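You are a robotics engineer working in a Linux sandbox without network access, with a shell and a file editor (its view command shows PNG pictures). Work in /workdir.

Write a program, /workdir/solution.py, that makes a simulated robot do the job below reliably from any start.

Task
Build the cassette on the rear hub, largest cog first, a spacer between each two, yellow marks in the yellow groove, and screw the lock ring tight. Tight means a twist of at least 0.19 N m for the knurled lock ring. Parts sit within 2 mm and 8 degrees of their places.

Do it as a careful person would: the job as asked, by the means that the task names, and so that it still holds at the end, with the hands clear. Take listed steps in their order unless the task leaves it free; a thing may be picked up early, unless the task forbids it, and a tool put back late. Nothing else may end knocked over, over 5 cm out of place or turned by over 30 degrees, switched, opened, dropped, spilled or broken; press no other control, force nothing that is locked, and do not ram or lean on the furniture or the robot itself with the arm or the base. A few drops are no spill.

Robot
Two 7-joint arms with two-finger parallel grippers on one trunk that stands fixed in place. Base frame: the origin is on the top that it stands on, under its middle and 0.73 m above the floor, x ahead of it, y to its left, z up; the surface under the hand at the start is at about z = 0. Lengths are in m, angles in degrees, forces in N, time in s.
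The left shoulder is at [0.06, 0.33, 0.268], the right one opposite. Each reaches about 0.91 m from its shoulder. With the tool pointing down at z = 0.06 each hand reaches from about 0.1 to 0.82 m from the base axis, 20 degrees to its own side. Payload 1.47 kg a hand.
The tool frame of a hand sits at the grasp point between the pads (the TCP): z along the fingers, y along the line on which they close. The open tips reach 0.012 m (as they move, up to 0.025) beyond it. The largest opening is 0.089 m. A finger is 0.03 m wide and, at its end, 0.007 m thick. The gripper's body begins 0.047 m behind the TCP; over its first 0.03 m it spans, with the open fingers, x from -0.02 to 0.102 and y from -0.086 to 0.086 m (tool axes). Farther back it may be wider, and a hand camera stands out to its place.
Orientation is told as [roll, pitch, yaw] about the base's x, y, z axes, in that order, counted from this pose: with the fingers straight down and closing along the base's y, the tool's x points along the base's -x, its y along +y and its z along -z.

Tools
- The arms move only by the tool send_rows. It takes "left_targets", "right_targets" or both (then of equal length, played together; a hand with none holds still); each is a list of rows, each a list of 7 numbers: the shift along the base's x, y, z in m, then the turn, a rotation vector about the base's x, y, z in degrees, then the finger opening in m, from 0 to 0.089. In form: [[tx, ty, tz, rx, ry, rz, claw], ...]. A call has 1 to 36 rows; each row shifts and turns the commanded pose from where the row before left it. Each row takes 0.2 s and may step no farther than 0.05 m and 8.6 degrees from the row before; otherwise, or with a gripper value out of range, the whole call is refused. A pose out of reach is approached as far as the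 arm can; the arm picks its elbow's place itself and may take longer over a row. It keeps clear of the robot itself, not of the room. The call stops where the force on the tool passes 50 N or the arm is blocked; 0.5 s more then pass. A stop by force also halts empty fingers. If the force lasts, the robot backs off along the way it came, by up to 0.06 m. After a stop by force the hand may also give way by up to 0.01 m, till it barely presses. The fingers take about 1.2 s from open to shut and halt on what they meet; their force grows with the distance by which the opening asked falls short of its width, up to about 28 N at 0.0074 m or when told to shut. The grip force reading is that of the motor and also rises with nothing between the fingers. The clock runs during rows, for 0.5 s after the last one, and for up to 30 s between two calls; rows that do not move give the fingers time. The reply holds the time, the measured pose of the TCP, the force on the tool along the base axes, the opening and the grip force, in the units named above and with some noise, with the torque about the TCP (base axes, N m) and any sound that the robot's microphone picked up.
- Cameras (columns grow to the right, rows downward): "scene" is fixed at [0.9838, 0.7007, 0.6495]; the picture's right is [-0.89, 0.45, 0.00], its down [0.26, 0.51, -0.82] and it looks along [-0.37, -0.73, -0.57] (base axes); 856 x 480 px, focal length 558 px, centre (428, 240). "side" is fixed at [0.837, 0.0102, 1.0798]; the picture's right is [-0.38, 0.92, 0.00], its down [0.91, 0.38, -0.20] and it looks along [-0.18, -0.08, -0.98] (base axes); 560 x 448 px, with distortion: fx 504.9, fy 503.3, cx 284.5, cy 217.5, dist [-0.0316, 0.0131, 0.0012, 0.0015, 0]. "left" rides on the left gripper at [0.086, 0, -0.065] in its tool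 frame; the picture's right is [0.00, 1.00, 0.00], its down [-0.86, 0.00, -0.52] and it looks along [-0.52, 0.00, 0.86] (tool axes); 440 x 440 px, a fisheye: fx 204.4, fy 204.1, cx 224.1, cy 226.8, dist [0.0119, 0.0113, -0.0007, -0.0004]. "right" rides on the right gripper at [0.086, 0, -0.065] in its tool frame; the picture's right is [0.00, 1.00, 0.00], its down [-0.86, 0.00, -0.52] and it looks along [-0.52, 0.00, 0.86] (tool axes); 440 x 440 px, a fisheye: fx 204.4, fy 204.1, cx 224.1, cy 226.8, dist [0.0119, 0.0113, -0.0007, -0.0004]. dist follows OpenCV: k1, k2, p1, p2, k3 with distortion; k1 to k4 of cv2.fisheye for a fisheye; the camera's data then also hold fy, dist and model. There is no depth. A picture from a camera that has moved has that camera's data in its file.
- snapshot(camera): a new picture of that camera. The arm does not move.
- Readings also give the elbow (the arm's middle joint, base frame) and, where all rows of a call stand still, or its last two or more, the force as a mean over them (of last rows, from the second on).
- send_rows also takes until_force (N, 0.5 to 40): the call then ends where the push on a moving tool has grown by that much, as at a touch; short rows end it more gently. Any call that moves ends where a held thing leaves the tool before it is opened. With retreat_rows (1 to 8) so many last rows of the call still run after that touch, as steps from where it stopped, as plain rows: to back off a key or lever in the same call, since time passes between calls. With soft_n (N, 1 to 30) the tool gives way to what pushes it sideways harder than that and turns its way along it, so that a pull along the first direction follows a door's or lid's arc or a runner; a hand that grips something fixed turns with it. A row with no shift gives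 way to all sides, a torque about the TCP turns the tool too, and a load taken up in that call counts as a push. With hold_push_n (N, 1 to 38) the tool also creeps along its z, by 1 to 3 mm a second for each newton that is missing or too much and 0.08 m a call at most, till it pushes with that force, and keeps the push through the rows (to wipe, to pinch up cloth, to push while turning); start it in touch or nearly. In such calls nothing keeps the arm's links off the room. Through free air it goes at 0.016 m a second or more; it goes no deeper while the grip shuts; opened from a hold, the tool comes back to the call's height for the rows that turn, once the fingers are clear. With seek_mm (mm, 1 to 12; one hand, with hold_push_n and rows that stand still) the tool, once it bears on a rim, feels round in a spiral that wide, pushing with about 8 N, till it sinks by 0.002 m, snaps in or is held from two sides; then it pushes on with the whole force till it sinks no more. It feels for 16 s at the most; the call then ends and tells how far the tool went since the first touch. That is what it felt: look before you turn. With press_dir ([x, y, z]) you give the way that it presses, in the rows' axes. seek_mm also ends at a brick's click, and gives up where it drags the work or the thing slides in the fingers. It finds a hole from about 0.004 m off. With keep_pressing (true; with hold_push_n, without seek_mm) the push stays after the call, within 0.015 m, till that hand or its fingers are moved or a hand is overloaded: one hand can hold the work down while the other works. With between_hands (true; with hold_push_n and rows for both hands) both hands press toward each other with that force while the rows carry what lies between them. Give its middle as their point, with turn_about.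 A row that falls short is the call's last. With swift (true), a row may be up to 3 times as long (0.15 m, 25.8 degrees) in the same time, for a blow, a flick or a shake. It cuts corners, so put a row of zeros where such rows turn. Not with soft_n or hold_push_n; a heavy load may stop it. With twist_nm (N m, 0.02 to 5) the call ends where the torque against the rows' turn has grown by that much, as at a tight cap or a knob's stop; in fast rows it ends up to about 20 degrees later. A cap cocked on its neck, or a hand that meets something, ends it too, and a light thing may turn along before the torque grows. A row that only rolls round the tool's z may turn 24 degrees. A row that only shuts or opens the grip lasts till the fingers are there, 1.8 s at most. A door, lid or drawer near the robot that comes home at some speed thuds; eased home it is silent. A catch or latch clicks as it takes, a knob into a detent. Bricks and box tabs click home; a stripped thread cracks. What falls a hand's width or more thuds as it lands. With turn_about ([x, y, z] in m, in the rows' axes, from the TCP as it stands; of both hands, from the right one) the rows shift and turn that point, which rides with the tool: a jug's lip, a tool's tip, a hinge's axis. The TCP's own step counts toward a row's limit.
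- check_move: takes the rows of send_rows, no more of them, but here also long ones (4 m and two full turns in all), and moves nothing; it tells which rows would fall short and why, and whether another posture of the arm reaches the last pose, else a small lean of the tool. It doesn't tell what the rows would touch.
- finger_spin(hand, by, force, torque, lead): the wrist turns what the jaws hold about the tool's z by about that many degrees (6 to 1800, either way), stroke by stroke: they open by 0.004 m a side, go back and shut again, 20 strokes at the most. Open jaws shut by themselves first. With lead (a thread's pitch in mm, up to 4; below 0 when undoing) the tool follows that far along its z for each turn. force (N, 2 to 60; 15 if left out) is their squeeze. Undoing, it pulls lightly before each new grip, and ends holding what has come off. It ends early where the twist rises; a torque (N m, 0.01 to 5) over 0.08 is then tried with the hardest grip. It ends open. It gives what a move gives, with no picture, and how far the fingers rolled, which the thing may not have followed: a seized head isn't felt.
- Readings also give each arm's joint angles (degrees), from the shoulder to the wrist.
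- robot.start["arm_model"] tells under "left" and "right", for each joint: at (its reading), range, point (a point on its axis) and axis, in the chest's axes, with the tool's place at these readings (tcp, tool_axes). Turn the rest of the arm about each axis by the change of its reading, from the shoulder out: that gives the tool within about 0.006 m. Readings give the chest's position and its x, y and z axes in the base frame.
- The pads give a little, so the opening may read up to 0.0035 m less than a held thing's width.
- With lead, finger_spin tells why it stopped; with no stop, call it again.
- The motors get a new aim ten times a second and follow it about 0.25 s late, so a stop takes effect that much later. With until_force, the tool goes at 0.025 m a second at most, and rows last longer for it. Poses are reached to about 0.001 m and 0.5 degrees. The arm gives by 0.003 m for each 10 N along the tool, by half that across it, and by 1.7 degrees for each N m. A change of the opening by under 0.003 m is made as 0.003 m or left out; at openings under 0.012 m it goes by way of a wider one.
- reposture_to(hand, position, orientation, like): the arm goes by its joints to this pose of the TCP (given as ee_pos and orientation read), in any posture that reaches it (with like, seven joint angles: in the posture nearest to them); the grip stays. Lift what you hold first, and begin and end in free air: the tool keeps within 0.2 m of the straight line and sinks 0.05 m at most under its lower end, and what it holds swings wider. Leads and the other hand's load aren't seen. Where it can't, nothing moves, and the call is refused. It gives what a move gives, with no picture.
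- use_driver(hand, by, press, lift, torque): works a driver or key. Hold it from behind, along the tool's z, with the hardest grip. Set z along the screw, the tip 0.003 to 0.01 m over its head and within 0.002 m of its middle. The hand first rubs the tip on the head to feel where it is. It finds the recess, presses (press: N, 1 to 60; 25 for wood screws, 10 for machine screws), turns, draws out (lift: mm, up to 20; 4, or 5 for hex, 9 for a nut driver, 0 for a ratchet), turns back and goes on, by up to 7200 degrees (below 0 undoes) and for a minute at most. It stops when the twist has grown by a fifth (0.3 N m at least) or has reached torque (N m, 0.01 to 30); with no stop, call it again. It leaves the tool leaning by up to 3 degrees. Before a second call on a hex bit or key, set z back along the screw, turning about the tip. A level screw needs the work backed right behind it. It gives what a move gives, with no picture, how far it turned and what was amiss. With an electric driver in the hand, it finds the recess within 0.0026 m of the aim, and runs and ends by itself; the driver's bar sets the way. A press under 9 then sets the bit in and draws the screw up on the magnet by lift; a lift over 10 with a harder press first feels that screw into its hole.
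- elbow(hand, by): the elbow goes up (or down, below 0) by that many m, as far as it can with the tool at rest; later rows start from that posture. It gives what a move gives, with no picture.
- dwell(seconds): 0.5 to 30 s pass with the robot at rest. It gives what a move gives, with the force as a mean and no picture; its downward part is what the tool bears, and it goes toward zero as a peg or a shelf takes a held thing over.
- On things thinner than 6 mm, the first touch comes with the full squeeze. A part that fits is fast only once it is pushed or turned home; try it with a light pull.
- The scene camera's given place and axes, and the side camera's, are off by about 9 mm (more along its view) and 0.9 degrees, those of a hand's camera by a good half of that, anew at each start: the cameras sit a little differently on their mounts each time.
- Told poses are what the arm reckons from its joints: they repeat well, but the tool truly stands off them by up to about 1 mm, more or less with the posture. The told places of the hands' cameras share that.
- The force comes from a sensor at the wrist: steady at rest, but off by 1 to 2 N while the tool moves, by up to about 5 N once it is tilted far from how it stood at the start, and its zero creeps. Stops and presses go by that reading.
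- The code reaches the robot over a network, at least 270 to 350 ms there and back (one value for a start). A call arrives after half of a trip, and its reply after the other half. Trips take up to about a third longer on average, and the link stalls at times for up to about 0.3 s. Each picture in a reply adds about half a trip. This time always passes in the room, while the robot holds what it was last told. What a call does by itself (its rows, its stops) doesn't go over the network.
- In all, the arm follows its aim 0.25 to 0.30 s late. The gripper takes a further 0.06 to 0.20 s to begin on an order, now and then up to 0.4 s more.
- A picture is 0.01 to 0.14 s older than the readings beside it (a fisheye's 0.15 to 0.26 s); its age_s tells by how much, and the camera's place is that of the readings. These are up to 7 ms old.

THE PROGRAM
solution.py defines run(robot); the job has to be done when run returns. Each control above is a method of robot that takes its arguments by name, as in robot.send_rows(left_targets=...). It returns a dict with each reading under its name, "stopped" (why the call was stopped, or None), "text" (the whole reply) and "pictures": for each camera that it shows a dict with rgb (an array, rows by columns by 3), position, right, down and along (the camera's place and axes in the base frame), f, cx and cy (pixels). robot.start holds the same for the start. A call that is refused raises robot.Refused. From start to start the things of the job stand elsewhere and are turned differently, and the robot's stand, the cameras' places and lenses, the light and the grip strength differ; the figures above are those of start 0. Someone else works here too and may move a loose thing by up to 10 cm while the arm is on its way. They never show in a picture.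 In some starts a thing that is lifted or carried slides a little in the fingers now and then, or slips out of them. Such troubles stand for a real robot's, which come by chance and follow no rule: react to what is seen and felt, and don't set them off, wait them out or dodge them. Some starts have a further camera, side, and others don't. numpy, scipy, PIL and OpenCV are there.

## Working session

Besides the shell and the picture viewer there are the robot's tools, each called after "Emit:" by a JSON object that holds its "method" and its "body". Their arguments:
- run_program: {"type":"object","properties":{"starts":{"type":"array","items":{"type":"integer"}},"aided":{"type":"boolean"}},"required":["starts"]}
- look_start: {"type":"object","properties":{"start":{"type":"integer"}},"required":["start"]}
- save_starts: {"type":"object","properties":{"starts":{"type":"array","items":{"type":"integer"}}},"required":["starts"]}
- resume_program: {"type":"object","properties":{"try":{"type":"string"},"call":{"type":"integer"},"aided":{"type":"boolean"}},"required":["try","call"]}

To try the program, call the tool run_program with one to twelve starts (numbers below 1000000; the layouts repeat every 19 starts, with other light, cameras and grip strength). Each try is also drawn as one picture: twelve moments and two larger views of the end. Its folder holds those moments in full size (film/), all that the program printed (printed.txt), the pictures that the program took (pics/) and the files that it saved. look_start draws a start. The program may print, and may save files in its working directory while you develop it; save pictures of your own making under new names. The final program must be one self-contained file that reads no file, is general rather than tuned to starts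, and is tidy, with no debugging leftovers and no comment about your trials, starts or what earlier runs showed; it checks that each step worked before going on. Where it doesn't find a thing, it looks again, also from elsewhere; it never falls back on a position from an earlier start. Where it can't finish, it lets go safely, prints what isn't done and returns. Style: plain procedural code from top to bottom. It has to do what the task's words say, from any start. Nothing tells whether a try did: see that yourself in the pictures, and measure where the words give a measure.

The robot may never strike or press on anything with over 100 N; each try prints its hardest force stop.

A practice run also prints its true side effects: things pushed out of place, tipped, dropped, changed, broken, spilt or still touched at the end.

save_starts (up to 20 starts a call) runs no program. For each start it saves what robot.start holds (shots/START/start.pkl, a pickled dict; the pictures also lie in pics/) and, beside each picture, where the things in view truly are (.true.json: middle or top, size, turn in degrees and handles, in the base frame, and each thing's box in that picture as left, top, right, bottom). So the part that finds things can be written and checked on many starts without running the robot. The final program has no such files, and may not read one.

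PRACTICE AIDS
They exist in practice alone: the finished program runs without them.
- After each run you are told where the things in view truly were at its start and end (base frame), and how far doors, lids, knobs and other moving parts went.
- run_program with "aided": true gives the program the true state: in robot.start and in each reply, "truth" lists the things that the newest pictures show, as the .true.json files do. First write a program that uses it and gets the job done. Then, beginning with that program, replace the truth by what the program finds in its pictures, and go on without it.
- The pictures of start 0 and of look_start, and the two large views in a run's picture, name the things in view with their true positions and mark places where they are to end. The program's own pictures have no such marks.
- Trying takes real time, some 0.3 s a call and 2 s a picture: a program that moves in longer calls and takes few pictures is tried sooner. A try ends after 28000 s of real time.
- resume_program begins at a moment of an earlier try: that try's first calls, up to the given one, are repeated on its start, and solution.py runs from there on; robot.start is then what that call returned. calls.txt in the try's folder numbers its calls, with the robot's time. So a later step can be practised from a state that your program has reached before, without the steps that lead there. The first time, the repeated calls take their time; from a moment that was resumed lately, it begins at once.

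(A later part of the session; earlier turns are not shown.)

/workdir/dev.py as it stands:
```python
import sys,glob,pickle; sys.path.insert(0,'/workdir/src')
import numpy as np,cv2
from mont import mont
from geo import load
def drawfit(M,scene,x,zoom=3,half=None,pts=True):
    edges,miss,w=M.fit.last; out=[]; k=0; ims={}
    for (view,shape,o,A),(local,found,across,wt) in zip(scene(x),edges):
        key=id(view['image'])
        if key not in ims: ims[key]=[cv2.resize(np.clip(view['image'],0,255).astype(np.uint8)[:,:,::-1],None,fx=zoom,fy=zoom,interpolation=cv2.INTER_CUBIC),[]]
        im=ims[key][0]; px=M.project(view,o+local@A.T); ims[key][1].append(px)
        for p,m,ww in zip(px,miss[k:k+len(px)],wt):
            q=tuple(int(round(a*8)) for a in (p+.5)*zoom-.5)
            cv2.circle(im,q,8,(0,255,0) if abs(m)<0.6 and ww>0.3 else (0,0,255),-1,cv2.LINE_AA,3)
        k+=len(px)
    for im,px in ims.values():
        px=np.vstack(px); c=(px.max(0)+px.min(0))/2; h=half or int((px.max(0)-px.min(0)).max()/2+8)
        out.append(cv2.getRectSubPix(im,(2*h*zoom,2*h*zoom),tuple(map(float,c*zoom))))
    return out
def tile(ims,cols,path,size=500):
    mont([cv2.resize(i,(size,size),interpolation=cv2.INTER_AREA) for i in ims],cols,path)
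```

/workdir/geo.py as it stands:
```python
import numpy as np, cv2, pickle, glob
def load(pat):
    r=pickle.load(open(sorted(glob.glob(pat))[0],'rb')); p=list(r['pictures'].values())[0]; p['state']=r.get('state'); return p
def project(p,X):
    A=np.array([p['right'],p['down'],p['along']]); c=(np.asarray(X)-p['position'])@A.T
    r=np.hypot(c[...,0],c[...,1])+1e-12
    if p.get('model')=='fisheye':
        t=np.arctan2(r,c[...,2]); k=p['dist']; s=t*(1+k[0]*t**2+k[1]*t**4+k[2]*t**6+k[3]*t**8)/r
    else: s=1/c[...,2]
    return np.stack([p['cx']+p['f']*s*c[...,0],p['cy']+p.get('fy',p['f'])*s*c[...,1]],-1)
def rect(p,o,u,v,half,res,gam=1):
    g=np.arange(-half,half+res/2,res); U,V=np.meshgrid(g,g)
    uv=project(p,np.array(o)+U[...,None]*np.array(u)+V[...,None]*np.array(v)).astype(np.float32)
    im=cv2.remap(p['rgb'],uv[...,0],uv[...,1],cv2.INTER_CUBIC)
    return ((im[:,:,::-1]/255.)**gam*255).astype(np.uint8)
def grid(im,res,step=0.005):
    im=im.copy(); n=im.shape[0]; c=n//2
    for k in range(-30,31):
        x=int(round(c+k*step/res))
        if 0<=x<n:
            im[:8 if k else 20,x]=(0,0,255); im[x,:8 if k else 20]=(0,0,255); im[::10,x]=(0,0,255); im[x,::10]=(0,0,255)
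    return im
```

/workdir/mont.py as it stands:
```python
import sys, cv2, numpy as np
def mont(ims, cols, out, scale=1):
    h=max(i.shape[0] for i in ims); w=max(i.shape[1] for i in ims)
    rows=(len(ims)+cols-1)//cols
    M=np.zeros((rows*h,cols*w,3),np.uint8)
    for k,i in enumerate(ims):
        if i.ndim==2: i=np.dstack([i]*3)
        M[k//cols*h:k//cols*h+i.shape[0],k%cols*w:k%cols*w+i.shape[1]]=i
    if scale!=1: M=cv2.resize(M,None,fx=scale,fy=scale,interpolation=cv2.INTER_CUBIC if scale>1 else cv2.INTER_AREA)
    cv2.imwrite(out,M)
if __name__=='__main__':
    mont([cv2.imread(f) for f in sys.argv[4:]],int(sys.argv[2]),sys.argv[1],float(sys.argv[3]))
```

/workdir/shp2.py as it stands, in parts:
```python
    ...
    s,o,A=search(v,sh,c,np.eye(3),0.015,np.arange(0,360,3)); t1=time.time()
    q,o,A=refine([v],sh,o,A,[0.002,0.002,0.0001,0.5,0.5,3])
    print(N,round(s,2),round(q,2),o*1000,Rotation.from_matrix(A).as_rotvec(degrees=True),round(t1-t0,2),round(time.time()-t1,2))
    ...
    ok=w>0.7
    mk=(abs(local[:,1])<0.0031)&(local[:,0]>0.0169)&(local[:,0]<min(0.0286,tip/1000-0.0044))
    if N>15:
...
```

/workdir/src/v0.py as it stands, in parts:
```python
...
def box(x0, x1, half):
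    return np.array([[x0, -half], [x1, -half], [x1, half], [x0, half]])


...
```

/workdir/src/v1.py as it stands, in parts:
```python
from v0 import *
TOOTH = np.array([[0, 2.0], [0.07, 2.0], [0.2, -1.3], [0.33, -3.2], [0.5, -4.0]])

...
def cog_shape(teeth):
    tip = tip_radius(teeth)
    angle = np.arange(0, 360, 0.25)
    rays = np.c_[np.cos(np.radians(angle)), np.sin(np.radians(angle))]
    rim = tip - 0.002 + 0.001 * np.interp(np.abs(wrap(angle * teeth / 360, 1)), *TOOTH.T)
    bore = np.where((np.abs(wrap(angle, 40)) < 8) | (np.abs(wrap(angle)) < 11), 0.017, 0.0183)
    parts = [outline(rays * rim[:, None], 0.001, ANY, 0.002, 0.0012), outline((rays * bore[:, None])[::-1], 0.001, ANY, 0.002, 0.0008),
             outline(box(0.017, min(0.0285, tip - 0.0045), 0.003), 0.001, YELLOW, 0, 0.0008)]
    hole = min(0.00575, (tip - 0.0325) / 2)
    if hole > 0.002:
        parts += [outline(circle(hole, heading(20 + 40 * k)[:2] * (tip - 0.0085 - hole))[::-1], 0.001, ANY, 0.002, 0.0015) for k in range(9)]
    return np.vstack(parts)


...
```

View /workdir/v/a.png

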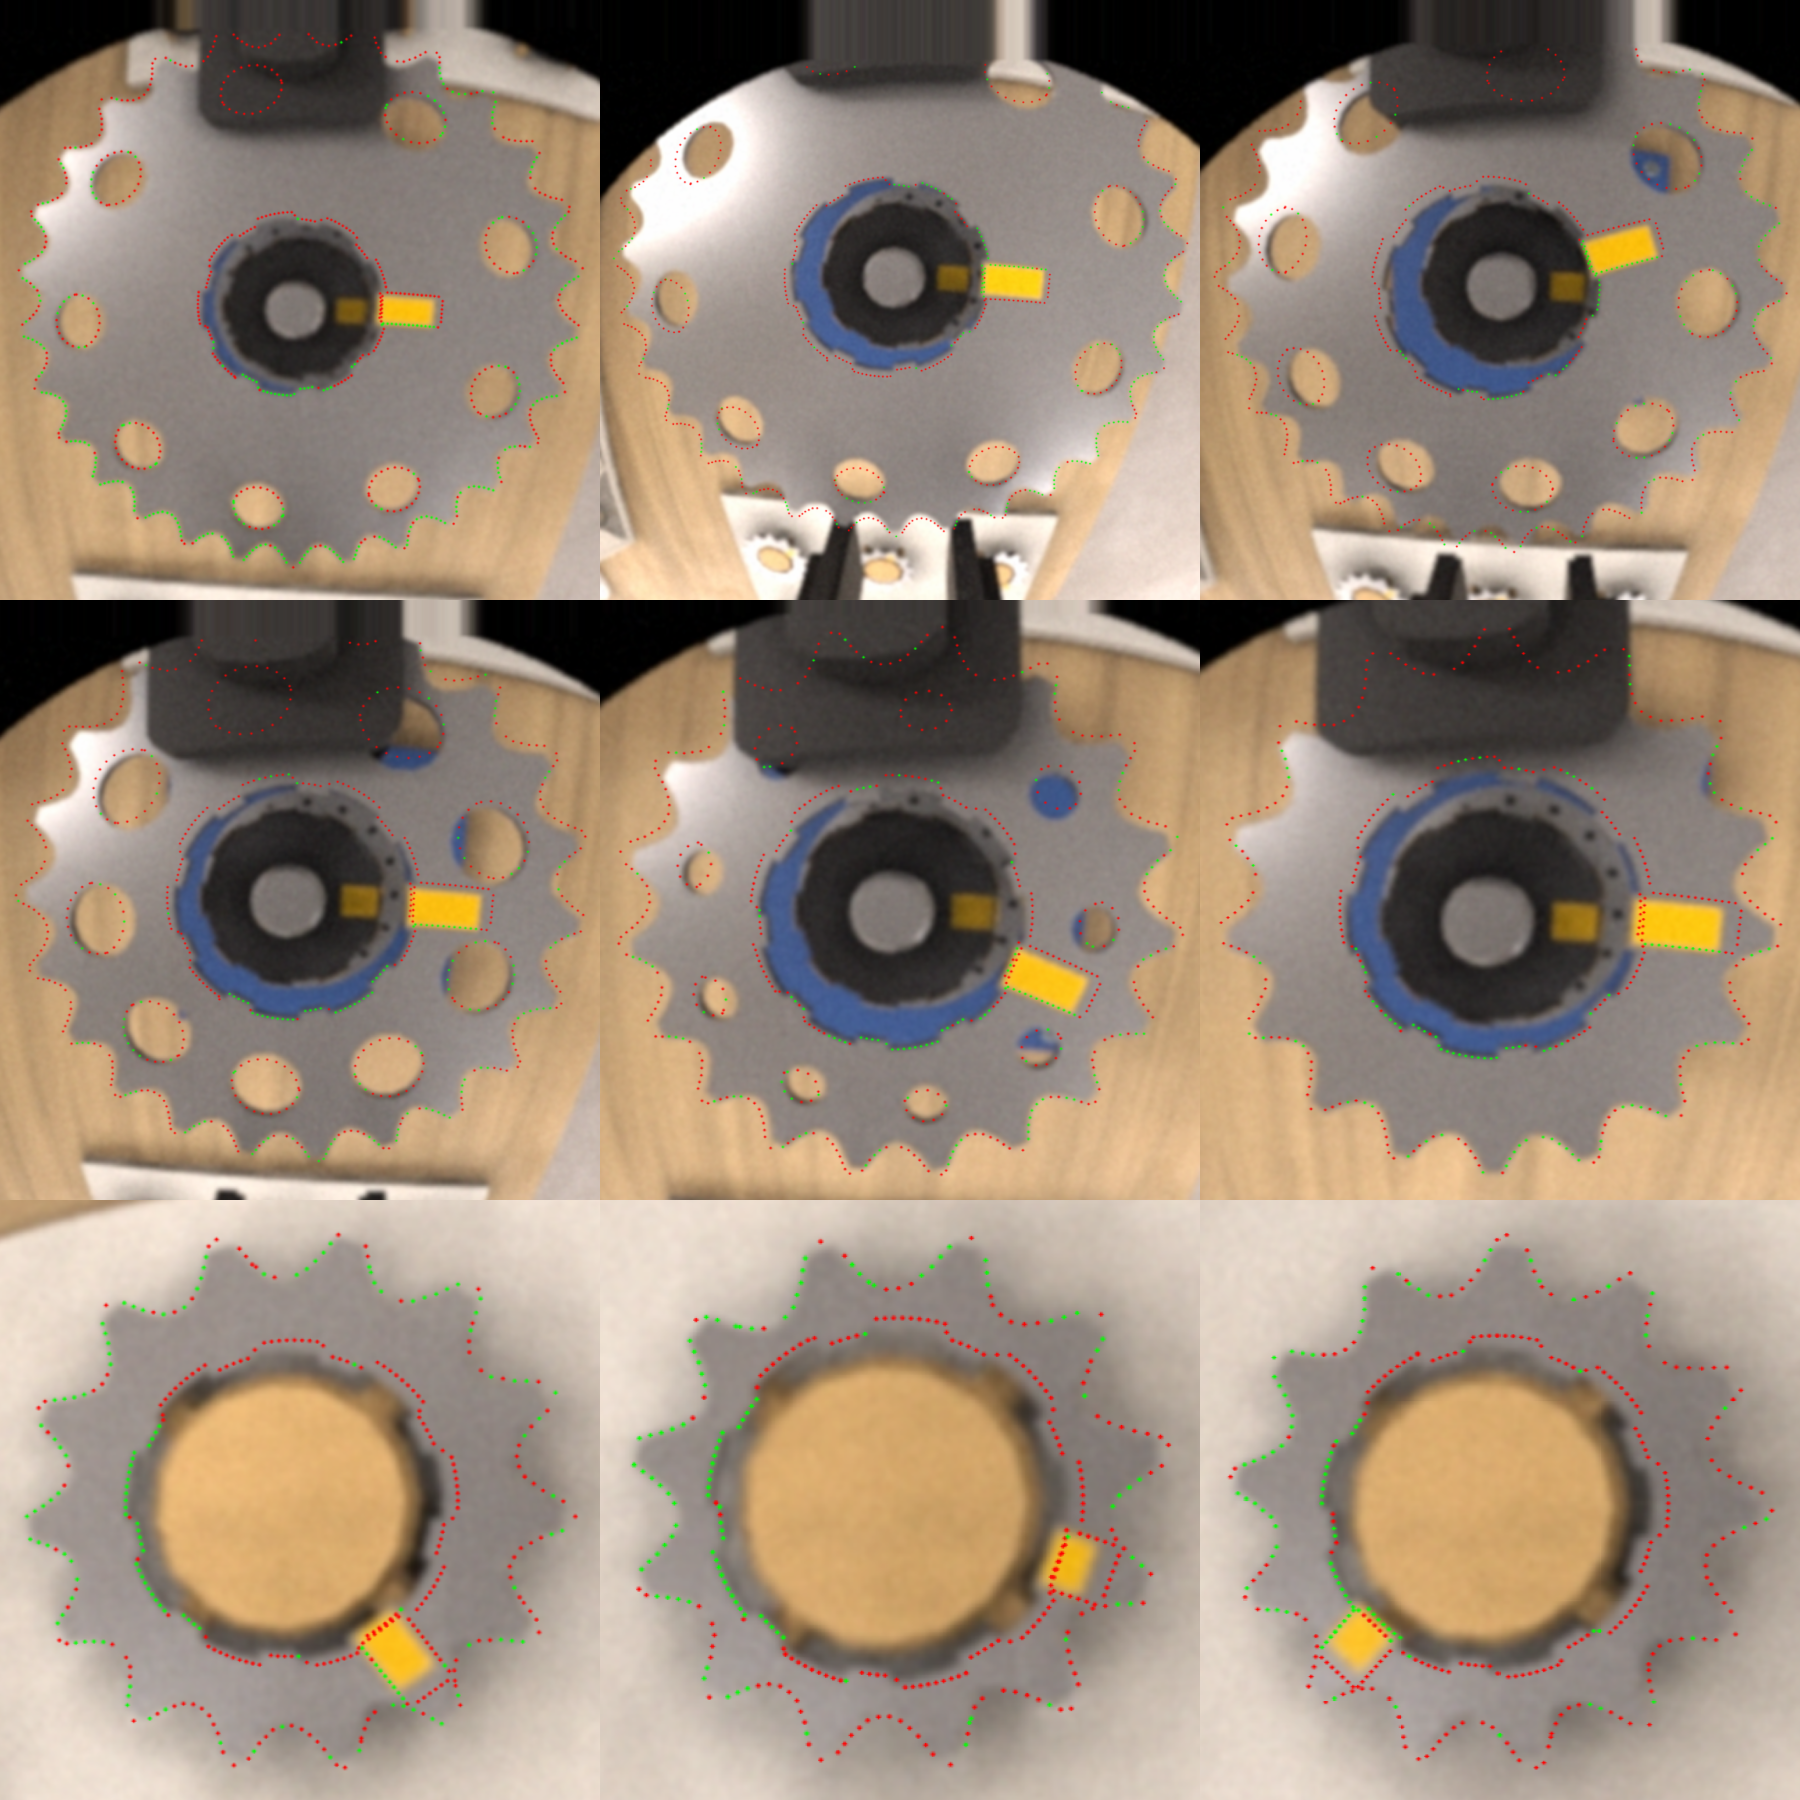

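View /workdir/v/b.png

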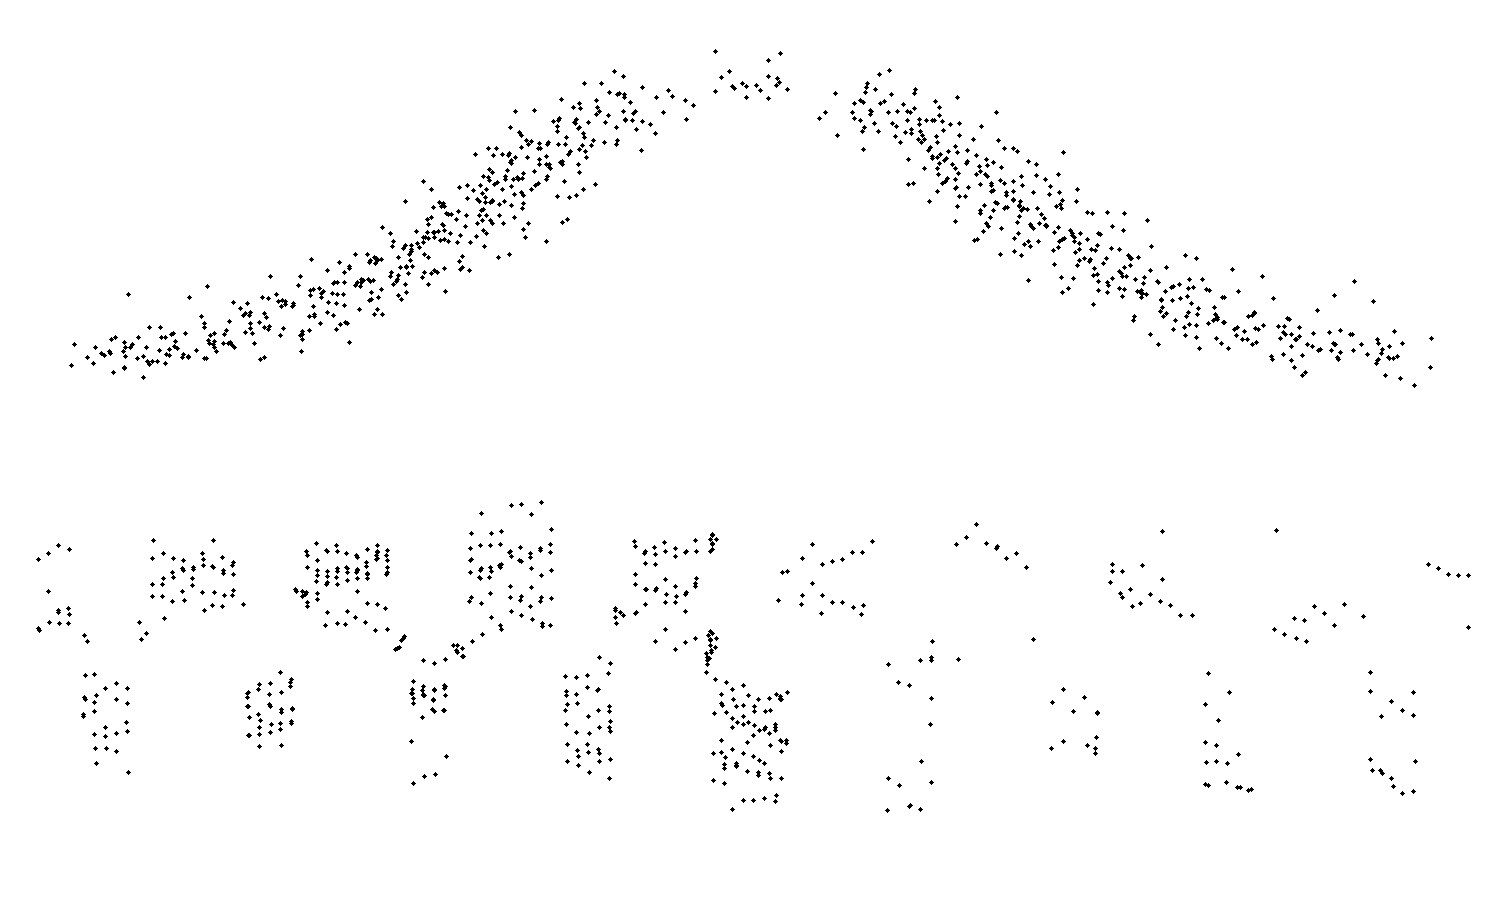

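```bash
cd /workdir && python3 - <<'E'
s=open('src/v1.py').read()
s=s.replace("TOOTH = np.array([[0, 2.0], [0.07, 2.0], [0.2, -1.3], [0.33, -3.2], [0.5, -4.0]])","TOOTH = np.array([[0, 1.1], [0.07, 1.0], [0.2, -1.4], [0.3, -3.1], [0.4, -4.0], [0.5, -4.3]])")
s=s.replace("0.017, 0.0183)","0.0163, 0.0175)").replace("box(0.017, min(0.0285, tip - 0.0045), 0.003)","box(0.0163, min(0.0268, tip - 0.0063), 0.00275)").replace("(tip - 0.0085 - hole)","(tip - 0.009 - hole)")
open('src/v1.py','w').write(s)
s=open('shp2.py').read()
s=s.replace("0.5,0.5,3])","0.5,0.5,3],(5,4,3,2.5))").replace("0.0169","0.0162").replace("0.01701","0.01631").replace("0.01699","0.01629").replace("0.00299","0.00274").replace("min(0.0286,tip/1000-0.0044)","min(0.0269,tip/1000-0.0062)").replace("tip-6.2","tip-6.5").replace("0.0001,0.5","(0.0001 if len(sys.argv)<2 else 0.002),0.5")
open('shp2.py','w').write(s)
E
python3 shp2.py 2>&1 | grep -v Warn; python3 shp2.py 1 2>&1 | grep -v Warn
```

```text
  return _methods._mean(a, axis=axis, dtype=dtype,
  ret = ret.dtype.type(ret / rcount)
28 0.56 0.65 [542.69  49.48 141.81] [ 0.66 -0.45  4.68] 0.74 0.01
  mark 16.380122936008284 26.77909059729929 2.5497261647317884 58.714417116916216
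  holes [43.38  5.82 20.05]
28 0.43 0.5 [542.19  48.74 141.6 ] [ 0.97 -0.45  4.74] 0.81 0.01
  mark 16.41300081303315 26.727955259456063 2.5659713930788755 58.714417116916216
  holes [43.44  5.85 19.9 ]
24 0.44 0.37 [541.14  48.08 141.31] [ 1.68 -0.66 25.88] 0.68 0.01
  mark 16.480321678536512 26.580251746921245 2.559384220859814 50.649239604681476
  holes [35.27  5.92 19.96]
21 0.56 0.38 [544.24  49.11 141.6 ] [ 1.2  -0.55  5.35] 0.59 0.01
  mark 16.272792261100886 26.454217353847476 2.5351193614459677 44.60536398778333
  holes [29.35  5.86 19.95]
18 0.62 0.38 [543.07  47.95 142.  ] [  1.24   0.16 -14.67] 0.51 0.01
  mark 16.23412337141489 26.47953592210172 2.5258532300542655 38.56819256796207
  holes [26.03  3.07 19.66]
16 0.62 0.5 [543.67  50.07 141.78] [0.46 0.11 4.74] 0.45 0.01
  mark 16.2544544532059 26.45353595090463 2.5254263407443664 34.54902618631713
14 0.52 0.52 [ 446.05 -174.85   21.98] [-0.08 -0.11 36.86] 0.42 0.01
  mark 16.30312640772967 24.019565573617335 2.5356925611339602 30.536640967211834
12 0.45 0.56 [ 537.95 -172.36   22.01] [-0.21  0.01 71.4 ] 0.33 0.01
  mark 16.35569391328484 20.25958267746914 2.508827283928163 26.534515987742335
13 0.37 0.51 [ 629.95 -169.28   21.96] [  0.07  -0.04 -48.48] 0.38 0.01
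  mark 15.96534946559057 21.610609036179127 2.5568619187560024 28.533992327263398
0.012 0.62; 0.038 0.72; 0.062 0.16; 0.088 0.32; 0.112 0.18; 0.138 -0.29; 0.163 -0.82; 0.188 -1.37; 0.213 -1.9; 0.238 -2.44; 0.262 -2.79; 0.288 -3.15; 0.313 -3.46; 0.338 -3.81; 0.363 -3.98; 0.388 -4.29; 0.413 -4.37; 0.438 -4.41; 0.462 -4.46; 0.488 -4.59; 
0 16.37 16.32; 1 16.45 16.42; 2 16.38 16.33; 3 16.37 16.38; 4 16.42 16.42; 5 16.49 16.39; 6 16.79 16.46; 7 16.84 16.57; 8 17.08 16.98; 9 17.46 16.95; 10 17.49 16.81; 11 17.5 16.8; 12 17.49 16.72; 13 17.47 17.43; 14 17.45 17.54; 15 17.53 nan; 16 17.52 17.51; 17 17.47 17.51; 18 17.52 nan; 19 17.46 17.5; 
  return _methods._mean(a, axis=axis, dtype=dtype,
  ret = ret.dtype.type(ret / rcount)
28 0.56 0.67 [542.72  49.51 141.47] [ 0.42 -0.37  4.67] 0.74 0.01
  mark 16.351212886486458 26.823595919364042 2.5383855365038435 58.714417116916216
  holes [43.52  5.84 20.07]
28 0.43 0.6 [542.38  48.75 141.  ] [ 0.35 -0.15  4.63] 0.74 0.01
  mark 16.335532561977914 26.778608795104194 2.587233693718369 58.714417116916216
  holes [43.6   5.89 19.99]
24 0.44 0.55 [541.32  48.21 140.15] [ 0.42 -0.27 25.61] 0.64 0.01
  mark 16.43954165201754 26.750998275638473 2.5669492278105115 50.649239604681476
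  holes [35.66  5.87 19.98]
21 0.56 0.53 [544.39  49.14 140.64] [ 0.02 -0.02  5.17] 0.62 0.01
  mark 16.306346217752772 26.718846713508544 2.5762074600370997 44.60536398778333
  holes [29.55  5.84 19.93]
18 0.62 0.54 [543.23  48.1  140.88] [  0.4   -0.15 -15.  ] 0.51 0.01
  mark 16.34859870404397 26.730399877185178 2.606857544578474 38.56819256796207
  holes [26.44  3.08 19.9 ]
16 0.62 0.58 [543.78  50.18 141.  ] [ 0.07 -0.2   4.38] 0.47 0.01
  mark 16.25920924522449 26.546369280761304 2.5662995714594237 34.54902618631713
14 0.52 0.54 [ 446.08 -174.96   21.59] [-0.13 -0.08 36.9 ] 0.4 0.01
  mark 16.418658151350282 24.162228691474176 2.512848715672351 30.536640967211834
12 0.45 0.56 [ 537.94 -172.36   22.13] [-0.21  0.01 71.4 ] 0.33 0.01
  mark 16.380011647740293 20.234463549116587 2.5233325688674095 26.534515987742335
13 0.37 0.51 [ 629.98 -169.34   21.29] [  0.01  -0.09 -48.45] 0.35 0.01
  mark 16.206729665461783 21.85335153581696 2.5248906506839677 28.533992327263398
0.012 1.08; 0.038 1.11; 0.062 1.32; 0.088 0.65; 0.112 0.56; 0.138 0.07; 0.163 -0.51; 0.188 -1.11; 0.213 -1.63; 0.238 -2.08; 0.262 -2.48; 0.288 -2.83; 0.313 -3.14; 0.338 -3.5; 0.363 -3.74; 0.388 -3.88; 0.413 -4.04; 0.438 -4.11; 0.462 -4.21; 0.488 -4.25; 
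0 16.5 16.31; 1 16.6 16.42; 2 16.51 16.35; 3 16.49 16.43; 4 16.58 16.46; 5 16.62 16.4; 6 16.82 16.48; 7 16.94 16.62; 8 17.12 16.98; 9 17.64 16.96; 10 17.64 16.8; 11 17.71 16.78; 12 17.62 nan; 13 17.64 17.45; 14 17.67 17.55; 15 17.6 nan; 16 17.69 17.49; 17 17.63 17.61; 18 17.64 nan; 19 17.64 17.52; 
```

View /workdir/v/a.png

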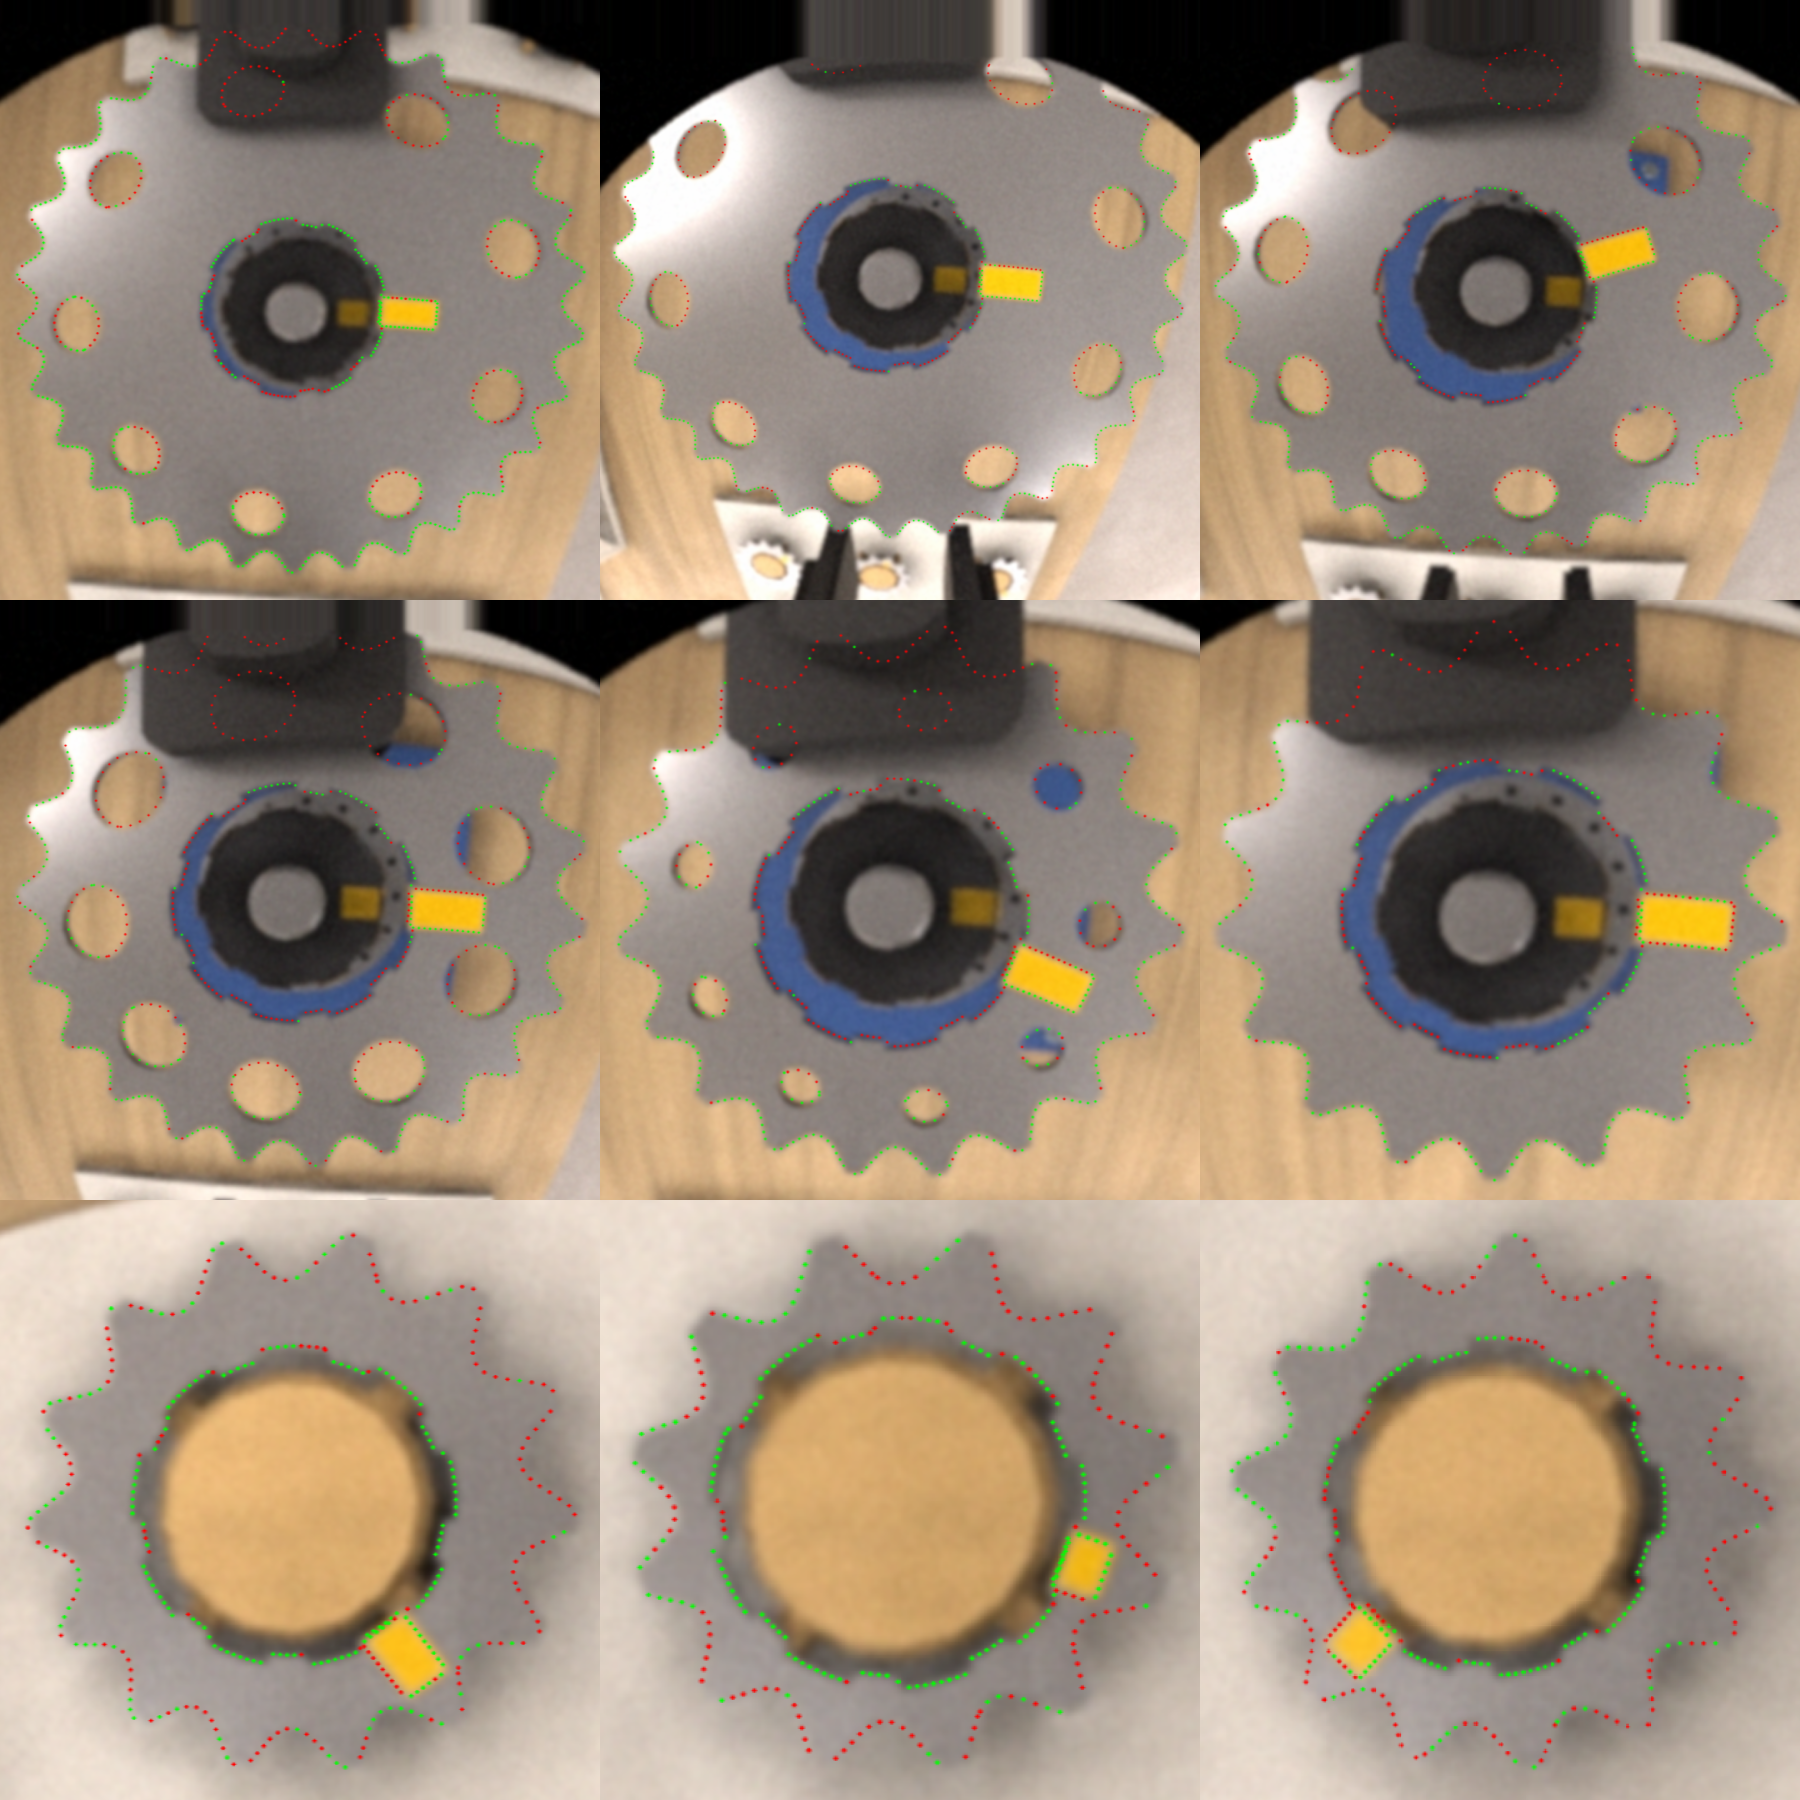

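```bash
cd /workdir && python3 - <<'E'
s=open('src/v1.py').read()
s=s.replace("[[0, 1.1], [0.07, 1.0], [0.2, -1.4], [0.3, -3.1], [0.4, -4.0], [0.5, -4.3]]","[[0, 1.7], [0.06, 1.6], [0.2, -1.1], [0.3, -2.7], [0.4, -3.7], [0.5, -4.0]]")
s=s.replace("0.0163, 0.0175)","0.0166, 0.0178)").replace("box(0.0163, min(0.0268, tip - 0.0063), 0.00275)","box(0.0165, min(0.027, tip - 0.0063), 0.0026)").replace("min(0.00575, (tip - 0.0325) / 2)","min(0.0059, (tip - 0.0323) / 2)").replace("(tip - 0.009 - hole)","(tip - 0.0088 - hole)").replace("< 11)","< 12.5)").replace("< 8)","< 7.5)")
open('src/v1.py','w').write(s)
s=open('shp2.py').read()
s=s.replace("0.0162","0.0164").replace("0.01631","0.01651").replace("0.01629","0.01649").replace("0.00274","0.00259").replace("min(0.0269","min(0.0271")
open('shp2.py','w').write(s)
E
python3 shp2.py 1 2>&1 | grep -v Warn
cat > tmp.py <<'E'
from dev import *
ims=[]
def crop(f,x,y,h): 
    p=load(f); return cv2.resize(cv2.getRectSubPix(p['rgb'][:,:,::-1].copy(),(2*h,2*h),(x,y)),(600,600),interpolation=cv2.INTER_CUBIC)
ims=[crop('runs/007_start0/s001*',224,250,90),crop('runs/007_start0/s003*',224,270,70),crop('runs/007_start0/s005*',224,250,90),crop('runs/007_start0/s006*',224,250,90),
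crop('runs/009_start9/s017*',200,220,70),crop('runs/009_start9/s018*',224,250,90),crop('runs/009_start10/s017*',224,170,120),crop('runs/009_start13/s017*',224,170,120),crop('runs/009_start4/s017*',224,170,120)]
tile(ims,3,'v/a.png',600)
E
python3 tmp.py
```

```text
  return _methods._mean(a, axis=axis, dtype=dtype,
  ret = ret.dtype.type(ret / rcount)
28 0.53 0.79 [542.65  49.43 140.84] [ 0.47 -0.38  4.69] 0.66 0.01
  mark 16.583581800406453 27.012224248644518 2.5443849694073446 58.714417116916216
  holes [43.81  5.87 20.08]
28 0.39 0.73 [542.22  48.64 140.62] [ 0.49 -0.31  4.68] 0.73 0.01
  mark 16.538870911046992 27.049412760357242 2.620982043566904 58.714417116916216
  holes [43.86  5.9  19.97]
24 0.38 0.67 [541.26  48.07 139.67] [ 0.51 -0.27 25.57] 0.68 0.01
  mark 16.647660793945796 26.981690090758363 2.5858267213447834 50.649239604681476
  holes [35.85  5.92 19.97]
21 0.51 0.69 [544.31  49.02 140.09] [ 0.13 -0.06  5.15] 0.62 0.01
  mark 16.477196392105444 27.003849881126555 2.5731338137149042 44.60536398778333
  holes [29.79  5.9  19.94]
18 0.54 0.61 [543.11  47.97 140.26] [  0.46  -0.24 -14.97] 0.49 0.01
  mark 16.490327055099744 26.94716049450295 2.598096064086674 38.56819256796207
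  holes [26.66  3.19 19.95]
16 0.57 0.64 [543.65  50.09 140.35] [ 0.02 -0.21  4.46] 0.44 0.01
  mark 16.49898129203161 26.917600825231133 2.5943931411850176 34.54902618631713
14 0.47 0.55 [ 446.13 -175.15   20.44] [-0.22 -0.13 36.93] 0.43 0.01
  mark 16.680041047809908 24.369022783566724 2.571011804063871 30.536640967211834
12 0.44 0.52 [ 538.01 -172.65   20.83] [-0.17  0.02 71.46] 0.38 0.01
  mark 16.737828993180212 20.59688300297311 2.470178281186501 26.534515987742335
13 0.38 0.57 [ 630.05 -169.66   20.05] [ -0.03  -0.12 -48.38] 0.35 0.01
  mark 16.265925406157805 22.042642953660643 2.5173081364893086 28.533992327263398
0.012 1.51; 0.038 1.64; 0.062 1.19; 0.088 1.22; 0.112 0.95; 0.138 0.41; 0.163 -0.18; 0.188 -0.73; 0.213 -1.22; 0.238 -1.74; 0.262 -2.12; 0.288 -2.45; 0.313 -2.81; 0.338 -3.11; 0.363 -3.38; 0.388 -3.58; 0.413 -3.7; 0.438 -3.78; 0.462 -3.89; 0.488 -3.89; 
0 16.78 16.51; 1 16.57 16.65; 2 16.86 16.52; 3 16.68 16.65; 4 16.64 16.62; 5 16.89 nan; 6 17.1 16.65; 7 17.15 16.71; 8 17.72 17.76; 9 17.94 16.62; 10 17.8 nan; 11 17.78 17.4; 12 17.93 17.36; 13 17.71 17.71; 14 17.88 17.74; 15 17.81 nan; 16 17.75 17.75; 17 17.97 nan; 18 17.76 17.72; 19 17.84 17.8; 
```

View /workdir/v/a.png

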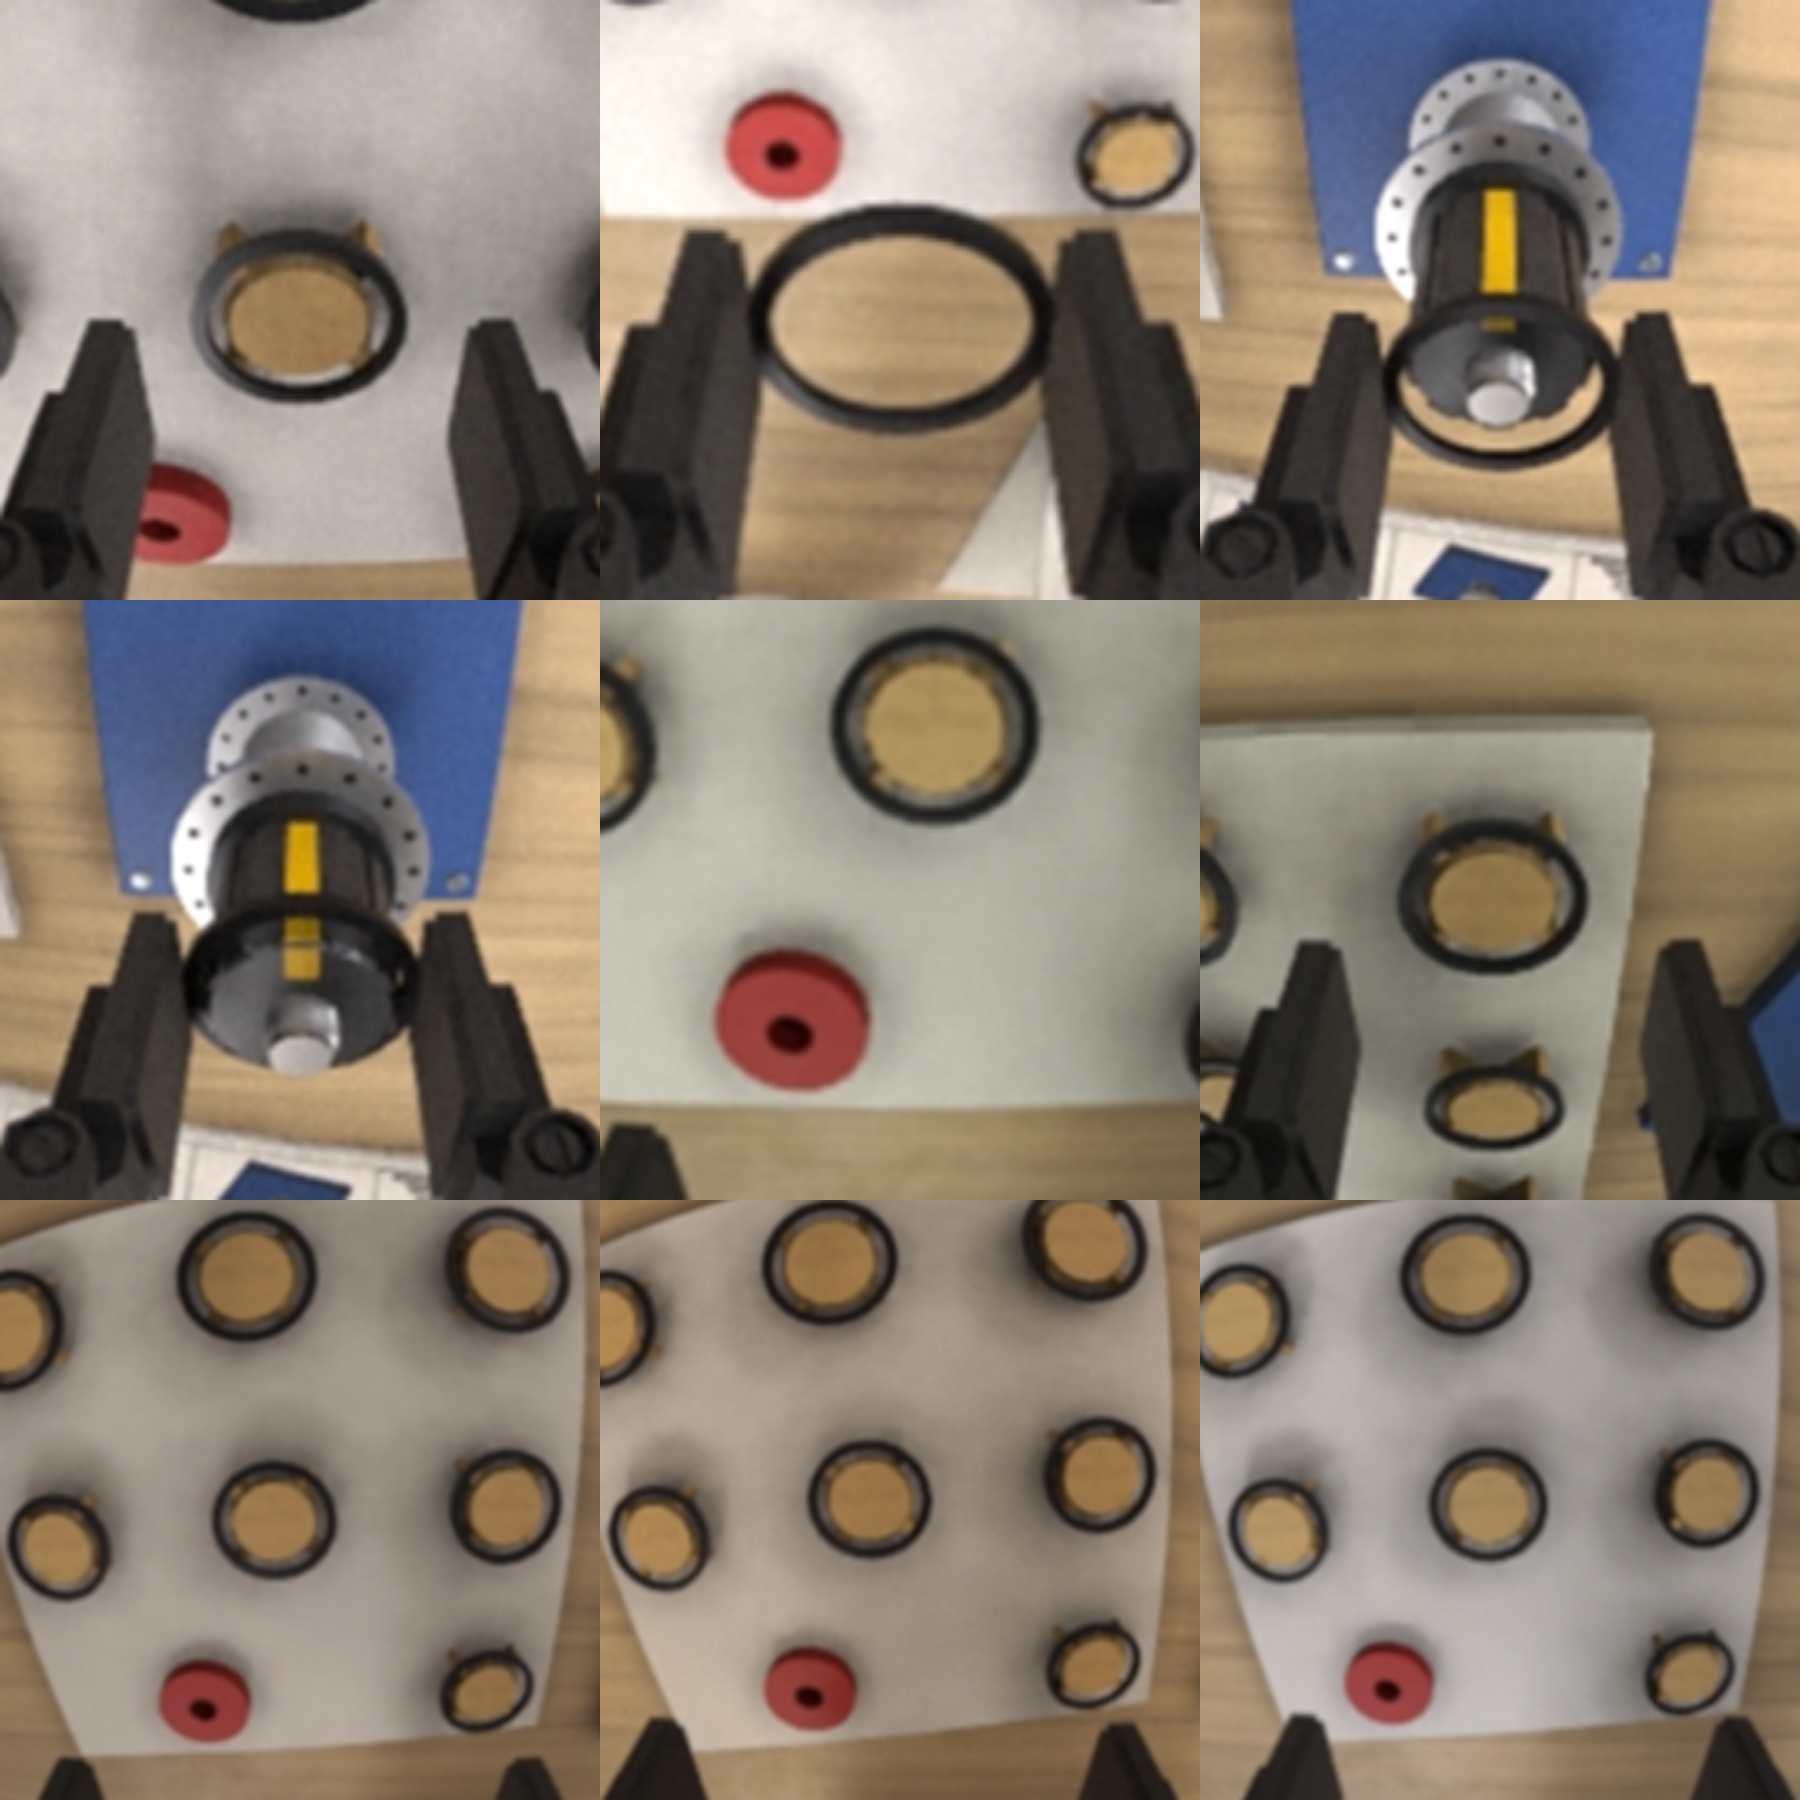

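```bash
cd /workdir && cat > tmp.py <<'E'
from dev import *
def crop(f,x,y,h): 
    p=load(f); return cv2.resize(cv2.getRectSubPix(p['rgb'][:,:,::-1].copy(),(2*h,2*h),(x,y)),(660,660),interpolation=cv2.INTER_CUBIC)
ims=[crop('runs/009_start9/s012*',190,190,130),crop('runs/009_start9/s013*',290,170,130),crop('runs/009_start9/s014*',210,170,160),
crop('runs/009_start13/s012*',190,190,130),crop('runs/009_start13/s013*',290,170,130),crop('runs/009_start13/s014*',210,170,160),
crop('runs/008_start0/s031*',220,170,160),crop('runs/008_start0/s032*',220,170,160),crop('runs/008_start0/s003*',220,200,110)]
tile(ims,3,'v/a.png',660)
E
python3 tmp.py
```

```text
(no output)
```

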